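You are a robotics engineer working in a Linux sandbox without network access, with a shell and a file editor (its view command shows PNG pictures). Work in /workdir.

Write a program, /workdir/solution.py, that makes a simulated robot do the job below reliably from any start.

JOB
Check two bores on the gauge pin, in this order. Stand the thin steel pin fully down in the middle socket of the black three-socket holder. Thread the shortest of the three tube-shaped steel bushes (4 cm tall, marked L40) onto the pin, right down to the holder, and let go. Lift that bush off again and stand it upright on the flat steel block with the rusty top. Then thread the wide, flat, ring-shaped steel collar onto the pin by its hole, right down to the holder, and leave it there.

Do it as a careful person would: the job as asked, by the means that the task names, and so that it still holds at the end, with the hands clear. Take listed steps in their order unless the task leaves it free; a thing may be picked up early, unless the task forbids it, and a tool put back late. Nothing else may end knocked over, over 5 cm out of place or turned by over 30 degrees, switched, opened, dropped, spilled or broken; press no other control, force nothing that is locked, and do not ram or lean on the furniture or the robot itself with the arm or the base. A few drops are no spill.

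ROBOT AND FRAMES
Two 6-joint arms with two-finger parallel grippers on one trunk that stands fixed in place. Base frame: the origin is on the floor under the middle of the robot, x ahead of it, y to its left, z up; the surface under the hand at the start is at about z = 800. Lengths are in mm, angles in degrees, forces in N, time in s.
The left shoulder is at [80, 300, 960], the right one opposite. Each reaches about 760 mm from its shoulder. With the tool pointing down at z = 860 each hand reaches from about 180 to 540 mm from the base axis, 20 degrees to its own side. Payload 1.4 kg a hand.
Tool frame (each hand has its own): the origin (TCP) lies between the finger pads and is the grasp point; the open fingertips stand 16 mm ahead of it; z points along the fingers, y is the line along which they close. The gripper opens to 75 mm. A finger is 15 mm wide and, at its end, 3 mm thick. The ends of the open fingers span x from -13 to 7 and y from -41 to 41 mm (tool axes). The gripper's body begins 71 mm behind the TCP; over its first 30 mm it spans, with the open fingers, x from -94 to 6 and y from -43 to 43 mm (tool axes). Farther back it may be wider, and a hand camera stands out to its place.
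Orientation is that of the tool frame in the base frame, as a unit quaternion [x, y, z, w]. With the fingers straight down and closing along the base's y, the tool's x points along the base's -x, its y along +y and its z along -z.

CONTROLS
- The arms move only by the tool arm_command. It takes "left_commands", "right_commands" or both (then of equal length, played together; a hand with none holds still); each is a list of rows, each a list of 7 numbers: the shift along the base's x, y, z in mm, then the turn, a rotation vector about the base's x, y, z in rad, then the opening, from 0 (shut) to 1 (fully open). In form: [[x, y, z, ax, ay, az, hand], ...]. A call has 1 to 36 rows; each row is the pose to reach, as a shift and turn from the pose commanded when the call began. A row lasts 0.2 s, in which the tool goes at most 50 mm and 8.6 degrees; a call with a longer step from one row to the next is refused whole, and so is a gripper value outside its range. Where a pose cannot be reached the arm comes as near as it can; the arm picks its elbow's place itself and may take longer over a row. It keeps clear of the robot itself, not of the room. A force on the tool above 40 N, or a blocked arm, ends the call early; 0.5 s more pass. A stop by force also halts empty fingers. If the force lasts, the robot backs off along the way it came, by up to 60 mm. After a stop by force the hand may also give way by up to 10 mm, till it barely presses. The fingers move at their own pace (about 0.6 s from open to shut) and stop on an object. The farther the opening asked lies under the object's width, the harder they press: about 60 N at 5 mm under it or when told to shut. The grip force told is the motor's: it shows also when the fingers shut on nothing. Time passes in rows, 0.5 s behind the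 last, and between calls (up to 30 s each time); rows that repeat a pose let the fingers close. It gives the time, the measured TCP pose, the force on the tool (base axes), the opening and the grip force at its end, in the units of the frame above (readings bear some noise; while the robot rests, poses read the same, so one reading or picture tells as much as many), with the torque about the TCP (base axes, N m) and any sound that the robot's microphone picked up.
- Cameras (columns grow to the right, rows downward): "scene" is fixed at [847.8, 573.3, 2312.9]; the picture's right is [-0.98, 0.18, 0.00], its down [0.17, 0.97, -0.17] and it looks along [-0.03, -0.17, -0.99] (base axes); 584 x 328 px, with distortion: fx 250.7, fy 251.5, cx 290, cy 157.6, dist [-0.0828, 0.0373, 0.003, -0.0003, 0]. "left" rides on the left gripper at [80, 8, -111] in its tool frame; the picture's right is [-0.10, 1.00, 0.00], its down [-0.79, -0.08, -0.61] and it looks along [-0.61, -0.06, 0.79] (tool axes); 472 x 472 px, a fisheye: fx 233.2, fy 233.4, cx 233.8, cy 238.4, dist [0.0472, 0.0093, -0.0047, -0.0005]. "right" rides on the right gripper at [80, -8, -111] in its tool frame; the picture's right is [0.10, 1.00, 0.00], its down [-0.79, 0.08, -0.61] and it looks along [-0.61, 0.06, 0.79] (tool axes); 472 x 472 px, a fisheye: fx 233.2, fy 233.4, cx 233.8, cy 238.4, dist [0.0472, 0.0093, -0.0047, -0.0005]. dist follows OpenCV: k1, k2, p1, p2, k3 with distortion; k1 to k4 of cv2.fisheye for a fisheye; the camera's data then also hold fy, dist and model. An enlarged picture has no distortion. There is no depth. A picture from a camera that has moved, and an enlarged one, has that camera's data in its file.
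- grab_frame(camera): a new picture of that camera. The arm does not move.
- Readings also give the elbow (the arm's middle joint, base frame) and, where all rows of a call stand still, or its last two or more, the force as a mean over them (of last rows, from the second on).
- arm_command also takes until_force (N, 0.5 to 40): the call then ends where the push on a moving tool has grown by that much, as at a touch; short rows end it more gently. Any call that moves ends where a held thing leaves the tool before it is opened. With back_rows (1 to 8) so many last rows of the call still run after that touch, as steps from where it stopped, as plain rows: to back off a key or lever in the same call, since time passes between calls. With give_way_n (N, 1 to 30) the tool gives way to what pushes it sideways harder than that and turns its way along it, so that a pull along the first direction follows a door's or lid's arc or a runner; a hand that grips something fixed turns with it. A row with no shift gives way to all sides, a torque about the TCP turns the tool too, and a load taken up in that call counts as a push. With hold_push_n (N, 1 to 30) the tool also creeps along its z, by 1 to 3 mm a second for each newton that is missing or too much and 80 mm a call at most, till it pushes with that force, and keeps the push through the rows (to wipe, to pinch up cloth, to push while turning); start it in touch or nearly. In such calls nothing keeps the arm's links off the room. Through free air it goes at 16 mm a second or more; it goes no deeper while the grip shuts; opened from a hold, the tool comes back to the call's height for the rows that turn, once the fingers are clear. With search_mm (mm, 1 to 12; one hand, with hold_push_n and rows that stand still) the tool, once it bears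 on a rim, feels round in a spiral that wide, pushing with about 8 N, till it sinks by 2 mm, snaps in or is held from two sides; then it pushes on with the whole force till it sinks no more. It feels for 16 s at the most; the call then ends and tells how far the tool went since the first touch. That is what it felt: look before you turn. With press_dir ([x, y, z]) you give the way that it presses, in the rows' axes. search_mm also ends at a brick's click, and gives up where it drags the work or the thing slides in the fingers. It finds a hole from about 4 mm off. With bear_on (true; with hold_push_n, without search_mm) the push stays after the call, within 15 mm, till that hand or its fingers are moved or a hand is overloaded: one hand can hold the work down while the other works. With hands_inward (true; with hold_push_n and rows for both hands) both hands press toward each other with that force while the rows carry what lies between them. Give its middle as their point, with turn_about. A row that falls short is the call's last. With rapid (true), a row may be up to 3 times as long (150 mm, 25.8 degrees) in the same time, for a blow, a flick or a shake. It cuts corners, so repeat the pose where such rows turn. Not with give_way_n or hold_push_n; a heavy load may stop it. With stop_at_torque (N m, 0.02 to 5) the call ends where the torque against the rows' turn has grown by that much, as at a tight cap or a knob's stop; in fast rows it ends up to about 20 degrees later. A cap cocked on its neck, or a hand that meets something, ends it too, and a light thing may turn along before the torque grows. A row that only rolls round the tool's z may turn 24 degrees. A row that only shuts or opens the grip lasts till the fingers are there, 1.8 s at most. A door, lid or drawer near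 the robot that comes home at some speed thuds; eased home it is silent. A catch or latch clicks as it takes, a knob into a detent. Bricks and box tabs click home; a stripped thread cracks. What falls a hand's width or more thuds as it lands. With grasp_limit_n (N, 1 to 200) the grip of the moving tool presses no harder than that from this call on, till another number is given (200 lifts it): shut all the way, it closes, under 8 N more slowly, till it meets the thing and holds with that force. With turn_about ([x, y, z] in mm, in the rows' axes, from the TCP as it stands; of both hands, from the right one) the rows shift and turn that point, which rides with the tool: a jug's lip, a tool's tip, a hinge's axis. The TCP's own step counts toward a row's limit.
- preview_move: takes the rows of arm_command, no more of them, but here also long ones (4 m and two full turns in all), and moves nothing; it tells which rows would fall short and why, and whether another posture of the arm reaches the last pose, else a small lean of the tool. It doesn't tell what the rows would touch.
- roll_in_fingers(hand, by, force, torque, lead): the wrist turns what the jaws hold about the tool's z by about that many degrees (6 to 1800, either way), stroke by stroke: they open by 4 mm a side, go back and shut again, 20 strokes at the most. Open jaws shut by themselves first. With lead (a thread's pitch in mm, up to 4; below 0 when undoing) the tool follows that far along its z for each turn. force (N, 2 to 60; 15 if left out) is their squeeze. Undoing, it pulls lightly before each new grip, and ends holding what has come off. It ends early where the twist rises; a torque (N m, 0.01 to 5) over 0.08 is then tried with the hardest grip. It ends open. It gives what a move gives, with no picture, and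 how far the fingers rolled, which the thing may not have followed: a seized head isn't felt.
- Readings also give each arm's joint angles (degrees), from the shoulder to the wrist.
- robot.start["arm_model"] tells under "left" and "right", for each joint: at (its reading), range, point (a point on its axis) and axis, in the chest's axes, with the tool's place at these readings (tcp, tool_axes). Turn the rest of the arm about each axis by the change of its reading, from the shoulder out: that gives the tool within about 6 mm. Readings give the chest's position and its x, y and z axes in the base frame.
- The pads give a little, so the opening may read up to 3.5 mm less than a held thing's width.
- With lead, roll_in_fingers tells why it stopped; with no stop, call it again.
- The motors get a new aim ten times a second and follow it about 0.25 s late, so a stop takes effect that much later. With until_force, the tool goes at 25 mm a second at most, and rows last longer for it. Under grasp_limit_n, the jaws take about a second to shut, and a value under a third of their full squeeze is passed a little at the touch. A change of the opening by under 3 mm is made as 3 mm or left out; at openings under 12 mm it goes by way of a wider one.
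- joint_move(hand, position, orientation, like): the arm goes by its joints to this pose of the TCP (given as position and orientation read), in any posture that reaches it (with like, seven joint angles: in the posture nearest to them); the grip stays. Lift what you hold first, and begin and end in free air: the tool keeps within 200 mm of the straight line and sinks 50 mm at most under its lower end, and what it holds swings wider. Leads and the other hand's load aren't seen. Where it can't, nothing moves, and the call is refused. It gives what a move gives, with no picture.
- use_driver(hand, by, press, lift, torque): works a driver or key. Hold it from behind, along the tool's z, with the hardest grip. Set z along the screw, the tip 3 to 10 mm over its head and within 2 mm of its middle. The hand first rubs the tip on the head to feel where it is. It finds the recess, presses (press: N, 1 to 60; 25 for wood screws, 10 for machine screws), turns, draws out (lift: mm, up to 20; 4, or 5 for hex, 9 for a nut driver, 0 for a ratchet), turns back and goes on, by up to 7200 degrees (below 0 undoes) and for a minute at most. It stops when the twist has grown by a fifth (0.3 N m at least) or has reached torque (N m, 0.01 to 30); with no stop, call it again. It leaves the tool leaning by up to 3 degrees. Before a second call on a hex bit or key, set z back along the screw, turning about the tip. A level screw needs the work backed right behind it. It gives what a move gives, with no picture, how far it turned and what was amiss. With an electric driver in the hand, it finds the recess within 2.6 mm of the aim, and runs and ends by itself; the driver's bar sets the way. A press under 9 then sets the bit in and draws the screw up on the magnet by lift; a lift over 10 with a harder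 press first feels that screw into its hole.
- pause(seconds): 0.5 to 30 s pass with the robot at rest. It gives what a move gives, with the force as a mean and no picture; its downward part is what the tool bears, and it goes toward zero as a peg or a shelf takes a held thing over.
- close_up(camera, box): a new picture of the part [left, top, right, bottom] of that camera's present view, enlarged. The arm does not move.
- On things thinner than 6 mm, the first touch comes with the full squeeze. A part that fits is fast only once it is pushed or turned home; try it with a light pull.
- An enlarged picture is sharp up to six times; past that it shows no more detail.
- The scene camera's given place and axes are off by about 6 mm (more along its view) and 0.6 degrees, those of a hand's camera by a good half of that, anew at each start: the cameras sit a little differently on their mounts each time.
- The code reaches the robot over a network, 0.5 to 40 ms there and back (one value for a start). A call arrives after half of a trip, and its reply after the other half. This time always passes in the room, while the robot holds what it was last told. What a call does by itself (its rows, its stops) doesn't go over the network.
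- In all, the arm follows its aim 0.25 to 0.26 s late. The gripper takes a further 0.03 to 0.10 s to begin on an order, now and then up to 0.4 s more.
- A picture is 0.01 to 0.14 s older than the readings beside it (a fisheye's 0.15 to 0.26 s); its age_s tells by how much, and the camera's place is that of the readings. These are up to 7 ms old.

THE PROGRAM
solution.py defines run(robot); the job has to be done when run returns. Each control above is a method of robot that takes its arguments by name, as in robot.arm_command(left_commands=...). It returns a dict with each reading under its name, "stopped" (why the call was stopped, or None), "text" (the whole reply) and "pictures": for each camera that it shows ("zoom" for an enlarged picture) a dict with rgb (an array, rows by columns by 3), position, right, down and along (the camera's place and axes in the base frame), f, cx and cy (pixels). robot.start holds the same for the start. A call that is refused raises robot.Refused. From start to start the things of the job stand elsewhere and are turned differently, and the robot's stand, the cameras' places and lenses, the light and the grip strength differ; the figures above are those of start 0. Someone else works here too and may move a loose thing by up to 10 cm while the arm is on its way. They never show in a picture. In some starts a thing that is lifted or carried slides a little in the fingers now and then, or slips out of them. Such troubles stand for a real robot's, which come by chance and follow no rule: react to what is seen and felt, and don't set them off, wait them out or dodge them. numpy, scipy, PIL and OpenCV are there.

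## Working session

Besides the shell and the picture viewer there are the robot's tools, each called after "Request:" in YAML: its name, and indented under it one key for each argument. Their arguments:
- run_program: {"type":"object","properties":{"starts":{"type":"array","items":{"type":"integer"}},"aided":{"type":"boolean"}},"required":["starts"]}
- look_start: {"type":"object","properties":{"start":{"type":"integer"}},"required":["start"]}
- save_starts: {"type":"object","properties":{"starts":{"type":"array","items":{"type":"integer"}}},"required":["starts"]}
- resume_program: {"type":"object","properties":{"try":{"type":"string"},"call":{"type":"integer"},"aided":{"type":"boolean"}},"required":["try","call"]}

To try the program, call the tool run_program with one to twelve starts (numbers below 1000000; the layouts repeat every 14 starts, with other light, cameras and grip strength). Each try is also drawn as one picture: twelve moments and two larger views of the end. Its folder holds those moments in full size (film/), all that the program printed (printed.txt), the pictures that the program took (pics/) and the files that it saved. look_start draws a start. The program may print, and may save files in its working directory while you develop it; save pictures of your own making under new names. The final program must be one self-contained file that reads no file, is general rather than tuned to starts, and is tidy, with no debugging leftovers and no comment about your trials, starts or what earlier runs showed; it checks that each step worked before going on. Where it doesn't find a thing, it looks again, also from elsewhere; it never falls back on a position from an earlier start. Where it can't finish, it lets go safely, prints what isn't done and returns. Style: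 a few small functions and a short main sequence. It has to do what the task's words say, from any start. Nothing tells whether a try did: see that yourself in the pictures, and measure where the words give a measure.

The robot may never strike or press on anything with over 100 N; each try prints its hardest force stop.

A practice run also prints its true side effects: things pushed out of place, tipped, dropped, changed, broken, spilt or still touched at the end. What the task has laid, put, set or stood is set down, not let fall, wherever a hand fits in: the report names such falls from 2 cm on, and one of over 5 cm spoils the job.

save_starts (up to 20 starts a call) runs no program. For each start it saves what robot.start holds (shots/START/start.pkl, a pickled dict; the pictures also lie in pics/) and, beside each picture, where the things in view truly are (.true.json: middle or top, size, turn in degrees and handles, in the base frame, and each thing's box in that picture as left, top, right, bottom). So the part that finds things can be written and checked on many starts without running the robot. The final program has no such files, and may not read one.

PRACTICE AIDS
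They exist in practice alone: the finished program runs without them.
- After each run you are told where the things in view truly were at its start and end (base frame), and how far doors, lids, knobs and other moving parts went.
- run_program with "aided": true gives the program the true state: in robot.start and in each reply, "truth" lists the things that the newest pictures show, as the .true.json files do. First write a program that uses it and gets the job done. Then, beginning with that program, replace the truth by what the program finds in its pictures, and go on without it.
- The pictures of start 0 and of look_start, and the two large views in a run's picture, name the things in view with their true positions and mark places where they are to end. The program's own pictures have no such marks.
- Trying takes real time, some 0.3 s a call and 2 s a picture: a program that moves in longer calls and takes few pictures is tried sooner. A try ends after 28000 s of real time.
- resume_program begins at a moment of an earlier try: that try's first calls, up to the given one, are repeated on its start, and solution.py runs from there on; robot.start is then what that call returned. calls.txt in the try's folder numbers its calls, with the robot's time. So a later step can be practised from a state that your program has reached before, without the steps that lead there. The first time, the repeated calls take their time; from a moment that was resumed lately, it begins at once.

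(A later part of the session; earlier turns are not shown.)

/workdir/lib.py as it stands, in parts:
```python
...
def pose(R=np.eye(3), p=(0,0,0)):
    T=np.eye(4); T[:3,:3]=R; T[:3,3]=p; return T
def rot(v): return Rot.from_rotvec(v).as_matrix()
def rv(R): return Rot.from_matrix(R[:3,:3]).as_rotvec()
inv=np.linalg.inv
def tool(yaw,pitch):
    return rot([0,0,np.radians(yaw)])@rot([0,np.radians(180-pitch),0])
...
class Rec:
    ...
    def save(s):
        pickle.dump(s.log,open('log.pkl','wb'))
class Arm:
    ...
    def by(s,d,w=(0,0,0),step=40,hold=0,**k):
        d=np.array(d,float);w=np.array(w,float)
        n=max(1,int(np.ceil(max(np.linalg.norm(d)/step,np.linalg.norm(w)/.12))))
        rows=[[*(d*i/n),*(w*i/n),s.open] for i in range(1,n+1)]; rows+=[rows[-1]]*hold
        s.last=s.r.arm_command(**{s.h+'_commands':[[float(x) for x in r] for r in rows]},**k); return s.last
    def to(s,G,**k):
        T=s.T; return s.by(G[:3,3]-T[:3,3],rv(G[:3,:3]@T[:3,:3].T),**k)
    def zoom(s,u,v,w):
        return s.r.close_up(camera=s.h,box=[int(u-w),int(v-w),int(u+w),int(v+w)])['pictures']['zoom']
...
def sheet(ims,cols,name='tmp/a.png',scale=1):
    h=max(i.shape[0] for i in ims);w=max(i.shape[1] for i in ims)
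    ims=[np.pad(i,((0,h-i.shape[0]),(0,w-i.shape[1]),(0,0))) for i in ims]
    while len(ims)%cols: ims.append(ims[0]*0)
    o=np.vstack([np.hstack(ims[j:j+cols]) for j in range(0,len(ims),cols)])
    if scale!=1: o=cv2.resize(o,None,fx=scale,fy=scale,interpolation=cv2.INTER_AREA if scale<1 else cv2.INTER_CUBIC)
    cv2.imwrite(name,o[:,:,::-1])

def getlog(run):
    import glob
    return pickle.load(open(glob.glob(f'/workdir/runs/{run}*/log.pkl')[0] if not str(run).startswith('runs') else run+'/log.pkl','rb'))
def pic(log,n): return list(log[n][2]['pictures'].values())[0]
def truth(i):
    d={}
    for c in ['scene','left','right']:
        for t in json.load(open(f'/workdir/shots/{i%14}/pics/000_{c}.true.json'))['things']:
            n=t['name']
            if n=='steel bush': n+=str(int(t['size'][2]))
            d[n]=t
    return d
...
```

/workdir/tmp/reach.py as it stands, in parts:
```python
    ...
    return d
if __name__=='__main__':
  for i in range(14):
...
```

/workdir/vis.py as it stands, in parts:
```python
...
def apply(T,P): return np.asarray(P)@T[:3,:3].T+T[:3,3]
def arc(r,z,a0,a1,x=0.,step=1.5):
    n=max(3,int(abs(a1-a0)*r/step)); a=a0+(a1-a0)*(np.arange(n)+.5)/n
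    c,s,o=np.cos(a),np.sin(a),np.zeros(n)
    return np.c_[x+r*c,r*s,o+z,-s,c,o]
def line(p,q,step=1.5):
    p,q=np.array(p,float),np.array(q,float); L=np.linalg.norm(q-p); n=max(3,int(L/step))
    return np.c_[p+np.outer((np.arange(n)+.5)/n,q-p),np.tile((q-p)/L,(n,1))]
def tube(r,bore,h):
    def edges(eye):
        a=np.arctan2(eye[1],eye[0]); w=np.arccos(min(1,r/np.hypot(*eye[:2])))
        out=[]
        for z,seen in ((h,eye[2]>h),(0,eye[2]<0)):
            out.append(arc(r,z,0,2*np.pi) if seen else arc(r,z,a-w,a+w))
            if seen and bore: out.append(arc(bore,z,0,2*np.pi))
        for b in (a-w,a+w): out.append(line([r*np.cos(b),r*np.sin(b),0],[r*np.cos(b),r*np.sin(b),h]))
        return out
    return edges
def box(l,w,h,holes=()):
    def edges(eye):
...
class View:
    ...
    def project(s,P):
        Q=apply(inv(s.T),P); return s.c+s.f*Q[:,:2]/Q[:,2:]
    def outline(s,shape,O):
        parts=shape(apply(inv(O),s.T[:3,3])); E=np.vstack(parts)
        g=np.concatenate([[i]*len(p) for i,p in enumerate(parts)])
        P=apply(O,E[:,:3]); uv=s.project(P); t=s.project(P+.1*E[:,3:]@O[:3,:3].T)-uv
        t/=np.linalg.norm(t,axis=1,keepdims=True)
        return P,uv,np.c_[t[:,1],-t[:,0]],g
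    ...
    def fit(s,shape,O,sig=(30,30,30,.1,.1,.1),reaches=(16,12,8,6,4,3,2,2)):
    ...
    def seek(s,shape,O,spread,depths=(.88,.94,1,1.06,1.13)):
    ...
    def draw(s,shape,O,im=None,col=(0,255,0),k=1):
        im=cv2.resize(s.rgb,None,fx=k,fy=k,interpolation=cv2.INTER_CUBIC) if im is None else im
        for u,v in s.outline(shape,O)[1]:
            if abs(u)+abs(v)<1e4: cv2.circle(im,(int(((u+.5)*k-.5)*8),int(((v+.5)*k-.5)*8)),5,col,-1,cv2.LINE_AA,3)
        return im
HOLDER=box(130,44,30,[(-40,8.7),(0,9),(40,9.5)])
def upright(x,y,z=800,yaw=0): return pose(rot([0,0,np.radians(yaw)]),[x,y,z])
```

```bash
cd /workdir; cat > tmp/f1.py <<'EOF'
import sys; sys.path.insert(0,'/workdir')
from vis import *
import time
for st in [0,5]:
    log=getlog(f'005_start{st}'); t=truth(st); ims=[]
    H=upright(*t['pin holder']['centre'][:2],800,-90)
    idx=[n for n in range(len(log)) if log[n][0]=='close_up']
    for j,n in enumerate(idx):
        hand='left' if j<12 else 'right'; v=View(pic(log,n)); r=log[n-1][2]
        T=pose(Rot.from_quat(r[hand+'_orientation']).as_matrix(),r[hand+'_position'])
        if j%12<8: shape,O0=HOLDER,H
        else:
            name,shape=[('gauge pin',tube(8.4,0,60)),('flat steel block',box(100,60,35)),('steel bush40',tube(20,12,40)),('steel collar',tube(30,18,22))][(j%12-8)//2+2*(j>=12)]
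            O0=upright(*t[name]['centre'][:2],800,t[name]['yaw'])
        t0=time.time()
        sc,O=v.seek(shape,O0,.16); O,q,C=v.fit(shape,O)
        E=O0@inv(O); Tt=E@T
        print(n,hand[0],f'{sc:.2f} {q:.2f}','dp',Tt[:3,3]-T[:3,3],'dr',np.degrees(rv(E)),'tool',np.degrees(rv(inv(T)@Tt)),np.array(r[hand+'_joint angles'])[[0,1,3,4,5,6]].round(), f'{time.time()-t0:.2f}')
        ims.append(v.draw(shape,O))
    sheet(ims,6,f'tmp/a{st}.png',scale=.7)
EOF
python3 tmp/f1.py
```

```text
4 l 0.61 0.45 dp [-5.19 12.46 -0.14] dr [2.6  3.1  4.02] tool [-2.65  3.87 -3.25] [ 26.  19. 100.  36.  89.   0.] 0.09
6 l 0.86 0.42 dp [-5.57 12.26  0.78] dr [0.79 2.19 2.57] tool [-2.25  1.96 -1.77] [ 29.  22.  96.  42. 107.  39.] 0.09
8 l 0.66 0.43 dp [-5.8  11.83  0.04] dr [2.59 3.16 4.03] tool [-2.51  4.02 -3.24] [ 27.  21. 100.  35.  91.   1.] 0.07
10 l 0.53 0.51 dp [ 0.14 14.76  0.09] dr [2.46 4.49 3.17] tool [ 1.41  4.08 -4.2 ] [ 23.  22.  96.  42.  73. -40.] 0.07
12 l 0.68 0.44 dp [-4.84 13.02  0.07] dr [2.67 3.18 3.99] tool [-2.49  4.   -3.3 ] [ 26.  21. 100.  35.  89.  -1.] 0.07
14 l 0.44 0.35 dp [-3.96 13.28 -8.34] dr [1.41 4.34 3.98] tool [-2.36  4.52 -3.27] [ 26.   7. 125.   3.  90.   0.] 0.06
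16 l 0.61 0.44 dp [-4.74 12.92  0.06] dr [2.56 3.06 4.11] tool [-2.7   3.87 -3.25] [ 26.  18. 102.  34.  90.   0.] 0.06
18 l 0.57 0.48 dp [-5.31 11.45  0.85] dr [2.83 2.92 3.99] tool [-2.84  3.86 -3.08] [26. 18. 94. 43. 90.  0.] 0.07
20 l 0.63 0.30 dp [-25.93  22.41  12.7 ] dr [-1.52 -1.02  1.96] tool [ 0.33 -1.49 -2.2 ] [21. 27. 91. 42. 90. -0.] 0.03
22 l 0.53 0.38 dp [-21.58  19.65  -1.14] dr [0.16 4.53 2.64] tool [-0.51  4.3  -2.96] [ 21.  16. 117.   8.  90.  -0.] 0.03
24 l 0.16 0.04 dp [  4.58  16.43 -28.29] dr [8.47 7.52 3.63] tool [-7.01  9.53 -1.24] [16. 47. 57. 54. 90.  0.] 0.04
26 l 0.15 0.14 dp [-31.39  -4.93  -5.04] dr [-2.94 -0.02 -0.25] tool [ 2.37 -0.79 -1.58] [15. 33. 93. 15. 90.  0.] 0.04
30 r 0.72 0.40 dp [-2.27 -1.17 -2.03] dr [-1.71 -1.08  1.24] tool [ 1.18  0.56 -1.98] [48. 58. 36. 60. 90.  0.] 0.07
32 r 0.74 0.34 dp [-1.92 -1.89 -3.18] dr [-1.62 -0.04  1.45] tool [-0.4   1.57 -1.44] [ 47.  66.  21.  71.  76. -33.] 0.06
34 r 0.75 0.42 dp [-1.14 -1.92 -2.53] dr [-1.7  -0.98  1.22] tool [ 1.21  0.66 -1.85] [48. 61. 34. 62. 89. -1.] 0.07
36 r 0.80 0.47 dp [-0.34  0.95 -1.85] dr [-2.57 -0.45  0.67] tool [ 2.04  0.24 -1.73] [ 50.  67.  18.  73. 104.  32.] 0.06
38 r 0.80 0.45 dp [-3.01  0.74 -2.43] dr [-2.29 -0.99  0.98] tool [ 1.65  1.03 -1.84] [49. 60. 34. 62. 91.  0.] 0.07
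40 r 0.70 0.45 dp [-3.32 -0.09 -3.37] dr [-2.48 -0.71  0.93] tool [ 0.91  1.39 -2.18] [48. 37. 83. 15. 90. -0.] 0.06
42 r 0.76 0.40 dp [-3.03  0.47 -1.98] dr [-1.73 -1.17  1.38] tool [ 1.19  0.53 -2.13] [48. 57. 38. 59. 90. -0.] 0.08
44 r 0.75 0.40 dp [-3.23 -1.04 -3.86] dr [-1.78 -1.07  1.29] tool [ 1.25  0.62 -2.01] [48. 65. 17. 73. 90.  0.] 0.07
46 r 0.88 0.28 dp [-2.68 -0.83 -1.4 ] dr [-0.2  -1.17 -0.02] tool [ 0.8  -0.85 -0.25] [35. 48. 60. 54. 90.  0.] 0.05
48 r 0.82 0.39 dp [-0.74  0.23 -1.22] dr [-2.28  0.75 -0.31] tool [ 1.28  1.93 -0.69] [35. 29. 98. 13. 90. -0.] 0.05
50 r 0.84 0.35 dp [-2.57  2.85  3.3 ] dr [-2.7   0.19  0.  ] tool [ 2.1   1.5  -0.81] [ 30.   0. 124.  34.  90.   0.] 0.06
52 r 0.82 0.36 dp [-2.87  1.7   1.42] dr [-2.31  0.27  0.22] tool [ 1.32  1.37 -1.35] [ 29. -13. 146.   8.  90.   0.] 0.05
4 l 0.67 0.37 dp [-5.45 -1.18  2.72] dr [-0.07 -0.66  1.91] tool [-1.16 -0.58 -1.55] [ 38.  18. 102.  34.  90.   0.] 0.07
6 l 0.74 0.35 dp [-3.8   0.71  2.05] dr [-2.14 -0.84  0.9 ] tool [ 1.58 -0.78 -1.73] [ 41.  22.  97.  42. 107.  40.] 0.06
8 l 0.71 0.38 dp [-6.12 -2.08  2.03] dr [ 0.05 -0.6   1.77] tool [-1.1  -0.42 -1.45] [ 39.  20. 101.  35.  90.   0.] 0.07
10 l 0.70 0.45 dp [-3.13  1.15  1.46] dr [0.07 0.24 1.44] tool [-0.43  0.11 -1.39] [ 35.  21.  97.  42.  73. -40.] 0.06
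12 l 0.69 0.40 dp [-4.96 -0.47  2.09] dr [-0.01 -0.62  1.94] tool [-1.14 -0.5  -1.61] [ 38.  20. 101.  35.  89.  -1.] 0.07
14 l 0.52 0.40 dp [-5.01  2.05  3.92] dr [-0.55  0.6   1.59] tool [-0.56  0.14 -1.69] [ 38.   6. 126.   2.  90.   0.] 0.07
16 l 0.69 0.39 dp [-5.2  -0.57  2.48] dr [-0.01 -0.62  1.99] tool [-1.21 -0.49 -1.63] [ 38.  18. 103.  34.  90.   0.] 0.07
18 l 0.69 0.41 dp [-5.17 -2.94  3.05] dr [ 0.37 -0.78  2.  ] tool [-1.54 -0.39 -1.49] [38. 18. 94. 43. 90.  0.] 0.09
20 l 0.65 0.41 dp [-4.84 -0.16  0.95] dr [-0.64 -1.96 -0.38] tool [ 0.41 -2.04  0.27] [ 10.  21. 100.  39.  90.   0.] 0.03
22 l 0.59 0.39 dp [-6.35  0.3   1.56] dr [-1.73 -1.77 -0.81] tool [ 1.59 -2.04 -0.28] [ 10.  10. 125.   5.  90.   0.] 0.03
24 l 0.51 0.47 dp [-4.37  0.18  2.72] dr [-0.22 -0.94  1.84] tool [-0.88 -0.94 -1.64] [28. 33. 81. 45. 90.  0.] 0.04
26 l 0.40 0.20 dp [-0.8   1.74  0.16] dr [-2.18  0.02 -0.06] tool [ 1.54 -1.   -1.17] [ 28.  22. 109.  10.  90.   0.] 0.04
30 r 0.62 0.50 dp [-0.3   2.26  3.62] dr [-0.58 -2.66  1.14] tool [ 1.6  -1.38 -2.06] [47. 32. 82. 41. 90.  0.] 0.07
32 r 0.66 0.41 dp [0.37 4.93 2.37] dr [ 0.37 -1.86  1.44] tool [ 1.06 -0.49 -2.07] [ 45.  35.  77.  48.  74. -40.] 0.06
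34 r 0.70 0.50 dp [0.24 2.07 3.1 ] dr [-0.33 -2.39  1.22] tool [ 1.31 -1.35 -1.94] [47. 34. 82. 40. 89. -0.] 0.07
36 r 0.76 0.49 dp [-0.5   2.79  3.59] dr [-1.46 -2.33  0.84] tool [ 1.19 -2.12 -1.54] [ 50.  34.  77.  49. 107.  40.] 0.06
38 r 0.64 0.52 dp [-1.77  3.91  3.3 ] dr [-0.68 -2.69  1.39] tool [ 1.66 -1.36 -2.24] [48. 34. 82. 41. 91.  0.] 0.07
40 r 0.49 0.46 dp [-2.3   2.75  4.44] dr [-0.82 -2.77  0.8 ] tool [ 1.27 -1.28 -2.39] [ 47.  19. 110.   6.  90.   0.] 0.07
42 r 0.58 0.50 dp [-1.84  4.03  3.99] dr [-0.59 -2.77  1.37] tool [ 1.58 -1.44 -2.31] [47. 31. 83. 40. 90. -0.] 0.07
44 r 0.52 0.47 dp [-2.27  4.71  4.67] dr [-0.54 -2.94  1.4 ] tool [ 1.7  -1.59 -2.34] [47. 32. 74. 49. 90. -0.] 0.06
46 r 0.85 0.35 dp [-1.55  2.24  3.01] dr [ 0.51 -3.51  0.09] tool [ 1.44 -3.18 -0.64] [35. 35. 78. 46. 90.  0.] 0.05
48 r 0.72 0.33 dp [-2.21  2.    4.5 ] dr [-0.56 -2.8   0.4 ] tool [ 1.35 -1.99 -1.6 ] [ 34.  22. 109.   9.  90.   0.] 0.04
50 r 0.82 0.37 dp [-1.2   4.27  4.47] dr [-1.85 -1.77  0.08] tool [ 2.31 -0.63 -0.91] [ 30.  16. 107.  37.  90.   0.] 0.06
52 r 0.70 0.39 dp [0.41 2.47 4.86] dr [-1.02 -1.73 -0.1 ] tool [ 1.4  -1.   -1.05] [ 29.   4. 130.   6.  90.  -0.] 0.05
```

View /workdir/tmp/a5.png

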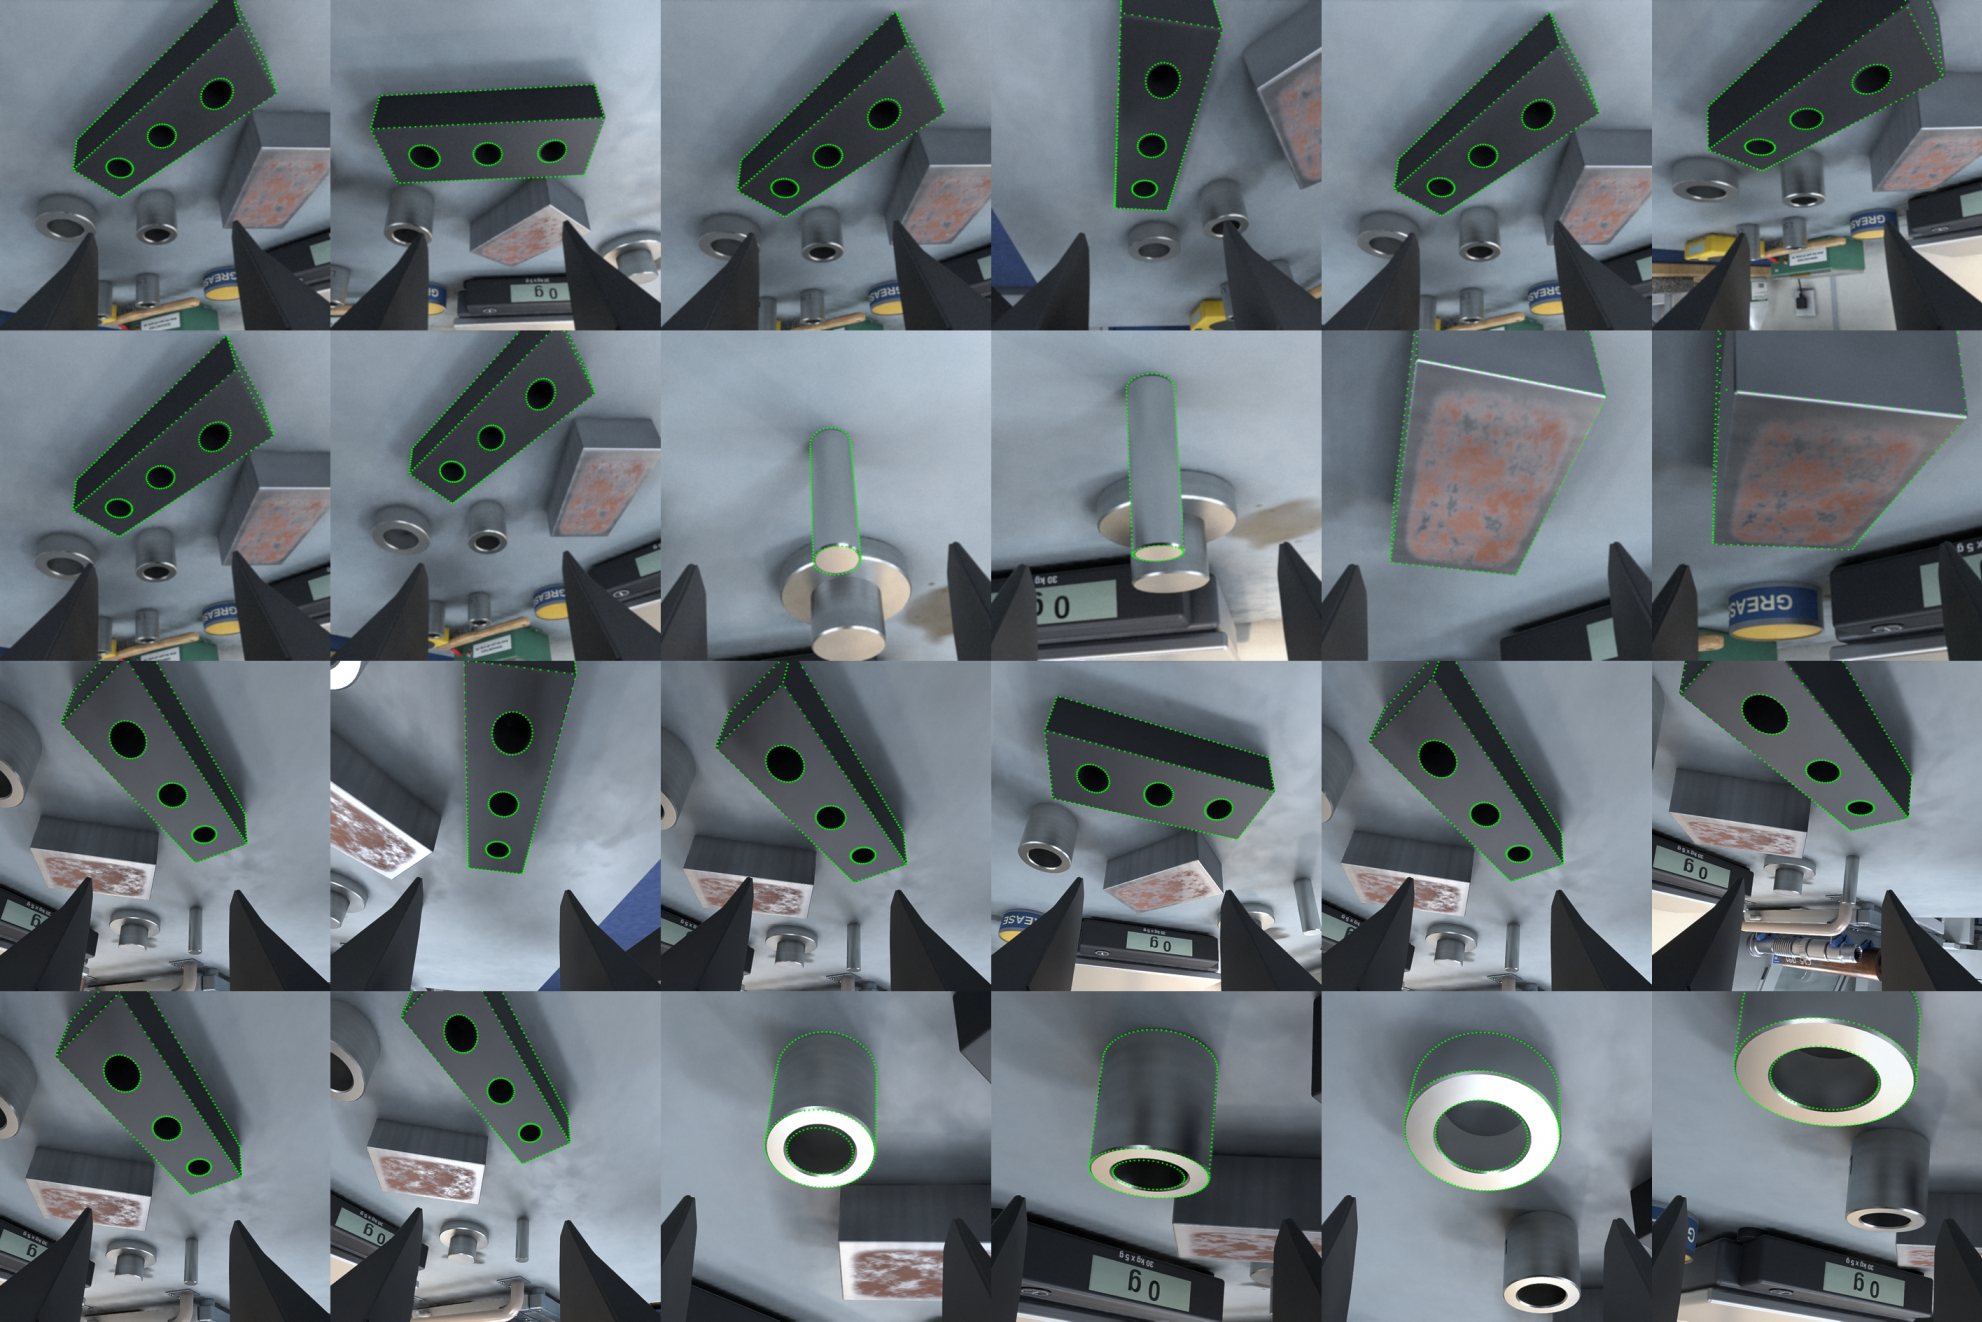

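```bash
cd /workdir; cat > tmp/f2.py <<'EOF'
import sys; sys.path.insert(0,'/workdir')
from vis import *
from scipy.optimize import least_squares
def cal(v,mk,p0,O,prior):
    p=np.array(p0,float)
    for it in range(4):
        shape=mk(p); O,q,C=v.fit(shape,O,reaches=(4,3))
        P,uv,n,g=v.outline(shape,O); d,st=v.edges(uv,n,4); w=np.sqrt(st**2/(st**2+25))
        tgt=uv+d[:,None]*n
        def f(x):
            Q=pose(rot(x[3:6]/100)@O[:3,:3],O[:3,3]+x[:3])
            parts=mk(p+x[6:])(apply(inv(O),v.T[:3,3])); ref=shape(apply(inv(O),v.T[:3,3]))
            E=np.vstack([np.array([np.interp((np.arange(len(b))+.5)/len(b),(np.arange(len(a))+.5)/len(a),a[:,k]) for k in range(3)]).T if len(a)!=len(b) else a[:,:3] for a,b in zip(parts,ref)])
            return np.r_[w*((v.project(apply(Q,E))-tgt)*n).sum(1),x[6:]*prior,x[:6]*.001]
        s=least_squares(f,np.zeros(6+len(p)),loss='cauchy',f_scale=.5,diff_step=None,x_scale=1)
        p+=s.x[6:]; O=pose(rot(s.x[3:6]/100)@O[:3,:3],O[:3,3]+s.x[:3])
    return p,np.median(abs(s.fun))
if __name__=='__main__':
  res=[]
  for st in [0,5]:
    log=getlog(f'005_start{st}'); t=truth(st)
    H=upright(*t['pin holder']['centre'][:2],800,-90)
    idx=[n for n in range(len(log)) if log[n][0]=='close_up']
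    for j,n in enumerate(idx):
        if j%12>=8: continue
        v=View(pic(log,n)); sc,O=v.seek(HOLDER,H,.16); O,q,C=v.fit(HOLDER,O)
        p,e=cal(v,lambda p:box(p[0],p[1],p[2],[(-40,p[3]),(0,p[4]),(40,p[5])]),[130,44,30,8.7,9,9.5],O,.1); res.append(p)
  print(np.median(res,0),np.std(res,0))
  log=getlog('005_start5'); ims=[]
  for n,c in [(20,(236,330)),(46,(236,230)),(50,(236,170))]:
    ims.append(cv2.resize(pic(log,n)['rgb'][c[1]-100:c[1]+100,c[0]-110:c[0]+110],None,fx=2.5,fy=2.5,interpolation=cv2.INTER_CUBIC))
  sheet(ims,3)
EOF
python3 tmp/f2.py
```

```text
[129.18  43.16  29.53   7.91   8.41   8.93] [0.33 0.25 4.22 0.08 0.06 0.09]
```

View /workdir/tmp/a.png

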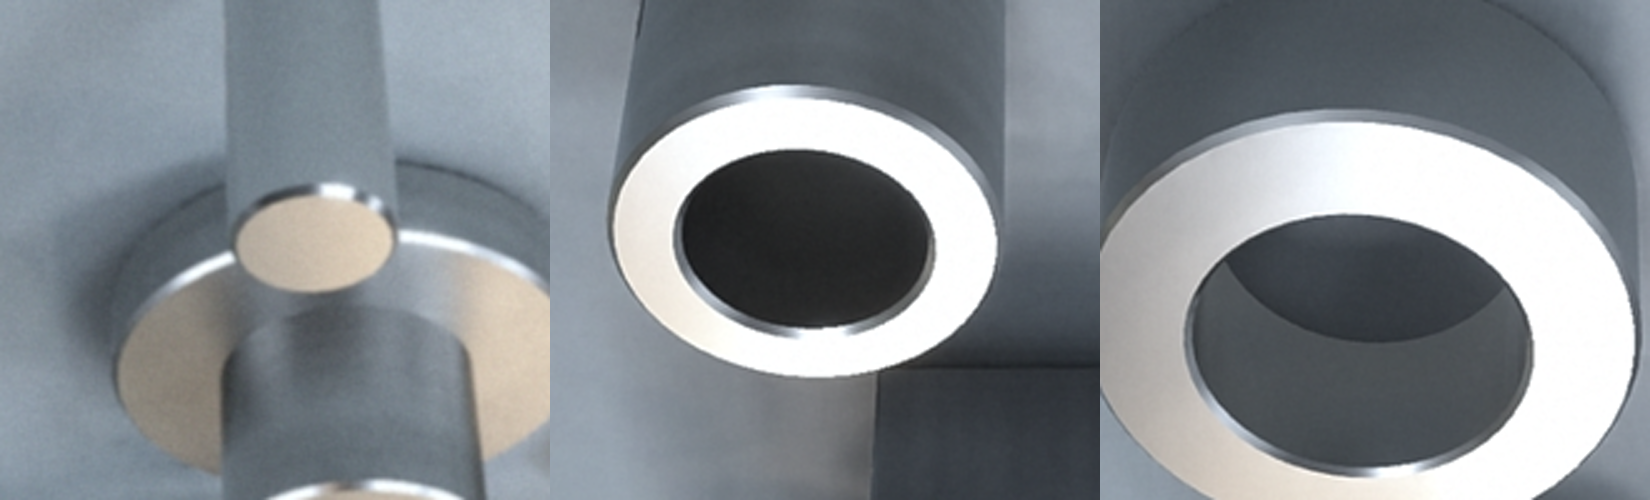

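```bash
cd /workdir; python3 - <<'EOF'
s=open('vis.py').read()
a=s.index('def tube'); b=s.index('def box')
s=s[:a]+'''def tube(r,bore,h,c=.8,cf=.8):
    def edges(eye):
        a=np.arctan2(eye[1],eye[0]); w=np.arccos(min(1,r/np.hypot(*eye[:2])))
        out=[]
        for z,zc,seen in ((h,h-cf,eye[2]>h),(0,cf,eye[2]<0)):
            out.append(arc(r-c,z,0,2*np.pi) if seen else arc(r,zc,a-w,a+w))
            if seen and bore: out.append(arc(bore,z,0,2*np.pi))
        for b in (a-w,a+w): out.append(line([r*np.cos(b),r*np.sin(b),1],[r*np.cos(b),r*np.sin(b),h-1]))
        return out
    return edges
'''+s[b:]
s=s.replace("HOLDER=box(130,44,30,[(-40,8.7),(0,9),(40,9.5)])","HOLDER=box(129.4,43.4,29.7,[(-40,7.95),(0,8.45),(40,8.95)])")
open('vis.py','w').write(s)
EOF
cat > tmp/f3.py <<'EOF'
from f2 import *
for st in [0,5]:
    log=getlog(f'005_start{st}'); t=truth(st)
    idx=[n for n in range(len(log)) if log[n][0]=='close_up']
    for j,n in enumerate(idx):
        if j%12<8 or j in(10,11): continue
        name,mk,p0=[('gauge pin',lambda p:tube(p[0],0,60,p[1]),[8.3,.8]),0,('steel bush40',lambda p:tube(20,p[0],40,p[1],p[2]),[13,.8,.8]),('steel collar',lambda p:tube(30,p[0],22,p[1],p[2]),[18.5,.8,.8])][(j%12-8)//2+2*(j>=12)]
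        O0=upright(*t[name]['centre'][:2],800,0)
        v=View(pic(log,n)); sc,O=v.seek(mk(p0),O0,.2); O,q,C=v.fit(mk(p0),O)
        print(st,n,name,round(sc,2),cal(v,mk,p0,O,.1))
EOF
cd tmp; python3 f3.py
```

```text
0 20 gauge pin 0.6 (array([ 7.77, -0.59]), np.float64(0.3424707391118328))
0 22 gauge pin 0.51 (array([8.84, 0.57]), np.float64(0.40518157161547336))
0 46 steel bush40 0.88 (array([13.19,  0.72,  1.28]), np.float64(0.08431746451330967))
0 48 steel bush40 0.82 (array([13.14,  0.76,  1.03]), np.float64(0.13829638783384463))
0 50 steel collar 0.87 (array([18.52,  0.41,  3.14]), np.float64(0.34257555580330595))
0 52 steel collar 0.8 (array([18.86,  0.56, 15.34]), np.float64(0.0))
5 20 gauge pin 0.68 (array([8.37, 0.79]), np.float64(0.13775903930116287))
5 22 gauge pin 0.59 (array([8.41, 0.85]), np.float64(0.18693501595182077))
5 46 steel bush40 0.84 (array([13.21,  0.77,  1.49]), np.float64(0.0662324880669218))
5 48 steel bush40 0.74 (array([13.22,  0.79,  0.91]), np.float64(0.08800813410773348))
5 50 steel collar 0.8 (array([18.76,  0.72,  1.8 ]), np.float64(0.09219293548739624))
5 52 steel collar 0.7 (array([17.8 ,  0.09, -0.18]), np.float64(0.21962965434266987))
```

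```bash
cd /workdir; cat > tmp/f4.py <<'EOF'
from f2 import *
log=getlog(f'005_start0'); t=truth(0); ims=[]
for n in (20,22):
    print([x['centre'] for x in log[n][2]['truth'] if x['name']=='gauge pin'])
    sh=tube(8.3,0,60); O0=upright(*t['gauge pin']['centre'][:2],800,0)
    v=View(pic(log,n)); sc,O=v.seek(sh,O0,.2); O1,q,C=v.fit(sh,O)
    ims+= [v.rgb, v.draw(sh,O1,v.draw(sh,O,col=(255,0,0)))]
sheet(ims,4,'/workdir/tmp/a.png')
EOF
cd tmp; python3 f4.py
```

```text
[[478.0, 142.0, 830.0]]
[[478.0, 142.0, 830.0]]
```

View /workdir/tmp/a.png

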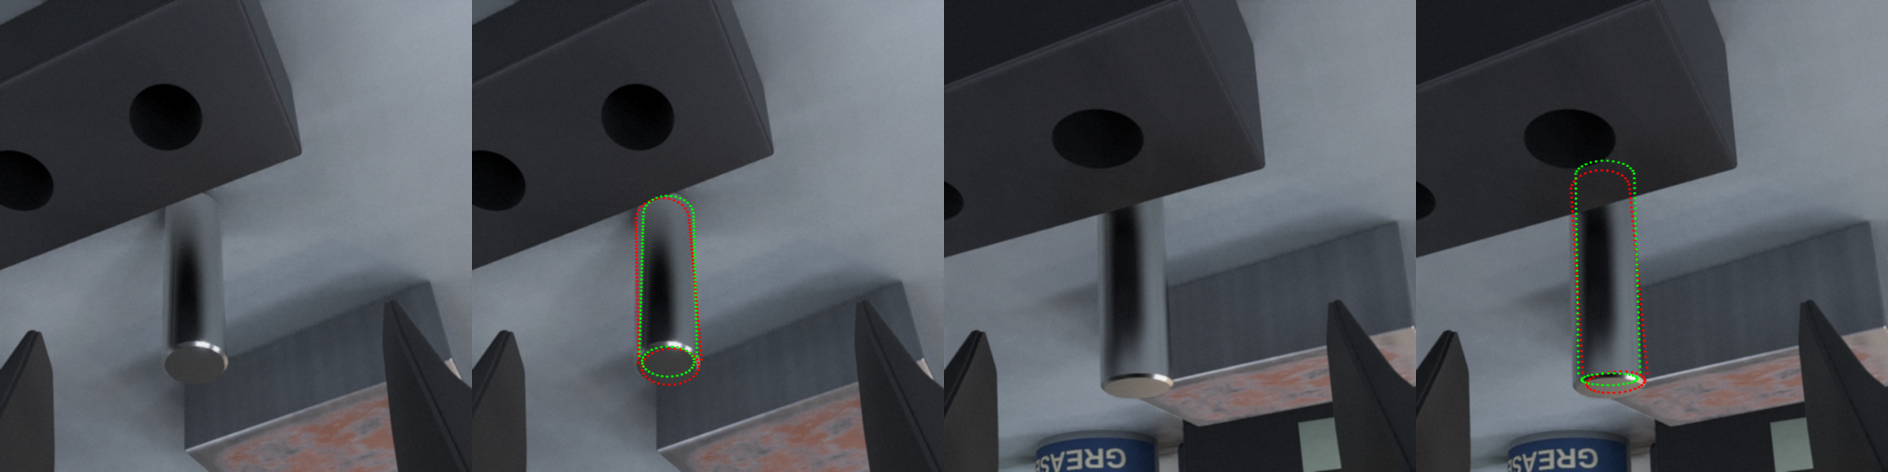

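```bash
cd /workdir; cat > solution.py <<'EOF'
import sys; sys.path.insert(0,'/workdir')
from vis import *
def run(robot):
    R=Rec(robot); L=Arm(R,'left'); Q=Arm(R,'right')
    t={x['name']+(str(int(x['size'][2])) if x['name']=='steel bush' else ''):np.array(x.get('centre',[0,0,0])) for x in robot.start['truth']}
    L.by([0,0,70]); A=L
    h=t['pin holder']; H=upright(h[0],h[1],800,-90); y0=np.degrees(np.arctan2(h[1]-300,h[0]-60))
    A.to(pose(tool(y0,20),[h[0],h[1],900]),hold=1)
    v=View(A.zoom(236,170,110)); sc,O=v.seek(HOLDER,H,.16); O,q,C=v.fit(HOLDER,O); E=H@inv(O)
    # small moves
    for ax in range(3):
        out=[]
        for s in [1]*8+[-1]*12+[2]*4:
            p=A.T; A.by(np.eye(3)[ax]*s); out.append((A.T[ax,3]-p[ax,3]))
        print(ax,np.array(out))
    for k in range(3):
        G=pose(tool(y0,20),[h[0]+3*k,h[1]-2*k,900+k]); out=[]
        for i in range(7):
            A.to(G); out.append(np.r_[A.T[:3,3]-G[:3,3],np.degrees(rv(A.T[:3,:3]@G[:3,:3].T))])
        print(np.array(out))
    p=t['gauge pin']; yp=np.degrees(np.arctan2(p[1]-300,p[0]-60)); PIN=tube(8.3,0,60); P=upright(p[0],p[1])
    A.to(inv(E)@pose(tool(yp,20),[p[0]-10,p[1],890]))
    v=View(A.zoom(236,190,70)); sc,O=v.seek(PIN,inv(E)@P,.1); O,q,C=v.fit(PIN,O,sig=(5,5,2,.01,.01,.01))
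    G=O@pose(tool(yp,20),[0,0,46]); A.to(G); A.to(G); A.zoom(236,210,70)
    A.open=0; A.by([0,0,0],hold=4); print(A.last['left_gripper_width'],A.last['left_finger_force']); A.zoom(236,210,70)
    A.by([0,0,60]); A.zoom(236,210,70)
    G=inv(E)@pose(tool(y0,20),[h[0],h[1],890]); A.to(G); A.to(G); A.zoom(236,190,110);A.zoom(236,200,70);A.zoom(236,170,40)
    R.save()
EOF
```

```text
(no output)
```

Request:
run_program:
  starts: [5]
  aided: true

```text
start 5: the program ran to its end; ended at 79 s after 110 calls; force stops 0; side effects: pin is still touched; picture: runs/006_start5/film.png
truly, at the start (base frame, mm): gauge pin middle [471.0, 229.0, 830.0], turned 108.0 degrees; middle pin socket top [380.0, 46.0, 806.0], turned -90.0 degrees; steel bush middle [456.0, -27.0, 820.0], turned 50.0 degrees; front middle pallet nest top [1423.0, 815.0, 820.0], turned -90.0 degrees; flat steel block middle [483.0, 77.0, 817.0], turned -44.0 degrees; steel collar middle [404.0, -105.0, 811.0], turned 5.0 degrees; steel bush middle [565.0, -259.0, 830.0], turned -84.0 degrees; flanged stub middle [565.0, 216.0, 822.0], turned -90.0 degrees; field meter middle [600.0, -389.0, 821.0], turned -90.0 degrees; steel bush middle [600.0, -179.0, 825.0], turned -92.0 degrees; pin holder middle [380.0, 46.0, 815.0], turned -90.0 degrees; wire brush middle [690.0, -274.0, 820.0], turned -88.0 degrees; demagnetiser switch middle [739.0, -394.0, 836.0], turned to -22.0 degrees (shut -22.0, open 22.0); tare key middle [653.0, 34.0, 850.0], slid to -0.0 (shut 0.0, open 2.0); grease tin middle [690.0, -79.0, 817.0], turned -90.0 degrees; parts scale middle [783.0, 106.0, 834.0], turned -90.0 degrees
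truly, at the end (base frame, mm): gauge pin middle [378.0, 51.0, 873.0], turned 83.0 degrees; middle pin socket top [380.0, 46.0, 806.0], turned -90.0 degrees; steel bush middle [456.0, -27.0, 820.0], turned 50.0 degrees; front middle pallet nest top [1423.0, 815.0, 820.0], turned -90.0 degrees; flat steel block middle [483.0, 77.0, 817.0], turned -44.0 degrees; steel collar middle [404.0, -105.0, 811.0], turned 5.0 degrees; pin holder middle [380.0, 46.0, 815.0], turned -90.0 degrees; steel bush middle [565.0, -259.0, 830.0], turned -84.0 degrees; field meter middle [600.0, -389.0, 821.0], turned -90.0 degrees; steel bush middle [600.0, -179.0, 825.0], turned -92.0 degrees; flanged stub middle [565.0, 216.0, 822.0], turned -90.0 degrees; tare key middle [653.0, 34.0, 850.0], slid to -0.0 (shut 0.0, open 2.0); wire brush middle [690.0, -274.0, 820.0], turned -88.0 degrees; grease tin middle [690.0, -79.0, 817.0], turned -90.0 degrees; demagnetiser switch middle [739.0, -394.0, 836.0], turned to -22.0 degrees (shut -22.0, open 22.0); parts scale middle [783.0, 106.0, 834.0], turned -90.0 degrees
truly, parts that move: demagnetiser switch turns from -22 (shut) to 22 (open) degrees: -22 at the start, -22 to -22 on the way, -22 at the end; tare key slides from 0 (shut) to 2 (open) mm: -0 at the start, -0 to -0 on the way, -0 at the end
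0 [ 0.8  0.3  1.   0.8  1.5  1.8  0.4  2.  -0.1 -0.2 -0.6  0.1 -0.5 -0.5 -0.9 -0.5 -2.3 -1.8  0.  -1.6  0.1  0.4  2.2  2.2]
1 [ 0.6  0.   1.1  0.8  0.7  0.4  1.6  1.2 -0.1 -0.2 -0.7 -0.3  0.  -0.2 -0.8 -2.  -1.2 -0.5 -1.9 -0.5  0.2  1.   1.1  1.3]
2 [ 0.   0.   0.   0.   0.   0.   0.6  0.5  0.   0.   0.   0.   0.2  0.  -0.2 -1.  -0.6  0.2 -1.2 -0.6  0.2  0.1 -0.1  0.3]
[[ 1.3   2.5   2.    0.05  0.1   0.02]
 [ 0.2  -0.5   2.2  -0.11 -0.08 -0.09]
 [ 1.5  -1.7   2.6  -0.44 -0.35 -0.15]
 [ 0.2  -0.5  -1.5  -0.3  -0.28 -0.13]
 [-1.1   1.4  -1.    0.27  0.16  0.3 ]
 [-1.1   0.9  -0.7   0.18  0.19  0.18]
 [ 0.4   0.    1.   -0.02 -0.11  0.03]]
[[ 1.7  -1.3   4.2  -0.51 -0.82 -0.03]
 [ 0.9  -0.8   1.4  -0.02 -0.11  0.03]
 [ 0.6  -0.8   0.9  -0.02 -0.11  0.03]
 [-0.5   0.5  -1.1   0.18  0.06 -0.07]
 [-0.3   0.7  -1.    0.09  0.21  0.01]
 [-0.6   0.6  -1.1   0.11  0.2  -0.09]
 [-0.8   0.2  -1.    0.13  0.19 -0.2 ]]
[[-1.1   0.6   0.7  -0.12 -0.1  -0.13]
 [ 0.   -1.    0.9  -0.26 -0.17 -0.14]
 [ 1.   -0.6  -0.2  -0.09  0.17  0.25]
 [ 0.8  -0.9  -0.2   0.02  0.13  0.27]
 [ 1.   -0.1  -1.2   0.07  0.09 -0.09]
 [ 0.6  -0.5  -1.5   0.18  0.06 -0.07]
 [ 0.2  -0.4  -1.9   0.21  0.16 -0.07]]
15.8 51.8
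```

```bash
cd /workdir; python3 -c "
from lib import *
log=getlog('006_start5')
idx=[n for n in range(len(log)) if log[n][0]=='close_up'];print(idx)
sheet([pic(log,n)['rgb'] for n in idx[2:]],3)
for n in range(97,len(log)):
    r=log[n][2]
    print(n,log[n][0],[(x['centre'],x['tilt']) for x in r['truth'] if x['name']=='gauge pin'],r.get('left_position'),r.get('left_force'))
"
```

```text
[3, 98, 101, 103, 105, 108, 109, 110]
97 arm_command [([471.0, 229.0, 830.0], 0)] [465.1, 227.1, 896.3] [-6.2, -0.4, -1.4]
98 close_up [([471.0, 229.0, 830.0], 0)] None None
99 arm_command [([471.0, 229.0, 830.0], 0)] [480.1, 239.8, 849.1] [-3.9, -0.4, 2.2]
100 arm_command [([471.0, 229.0, 830.0], 0)] [477.1, 240.4, 844.7] [0.8, 0.4, 0.7]
101 close_up [([471.0, 229.0, 830.0], 0)] None None
102 arm_command [([471.0, 239.0, 830.0], 1)] [477.2, 240.3, 844.7] [1.8, -0.5, 2.3]
103 close_up [([471.0, 239.0, 830.0], 1)] None None
104 arm_command [([465.0, 241.0, 875.0], 1)] [471.6, 241.9, 889.9] [-0.2, -0.2, -3.1]
105 close_up [([465.0, 241.0, 875.0], 1)] None None
106 arm_command [([378.0, 51.0, 882.0], 2)] [383.3, 48.7, 898.0] [-6.9, 5.8, -2.9]
107 arm_command [([378.0, 51.0, 873.0], 1)] [383.8, 47.4, 888.7] [-3.5, 2.2, -1.1]
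108 close_up [([378.0, 51.0, 873.0], 1)] None None
109 close_up [([378.0, 51.0, 873.0], 1)] None None
110 close_up [([378.0, 51.0, 873.0], 1)] None None
```

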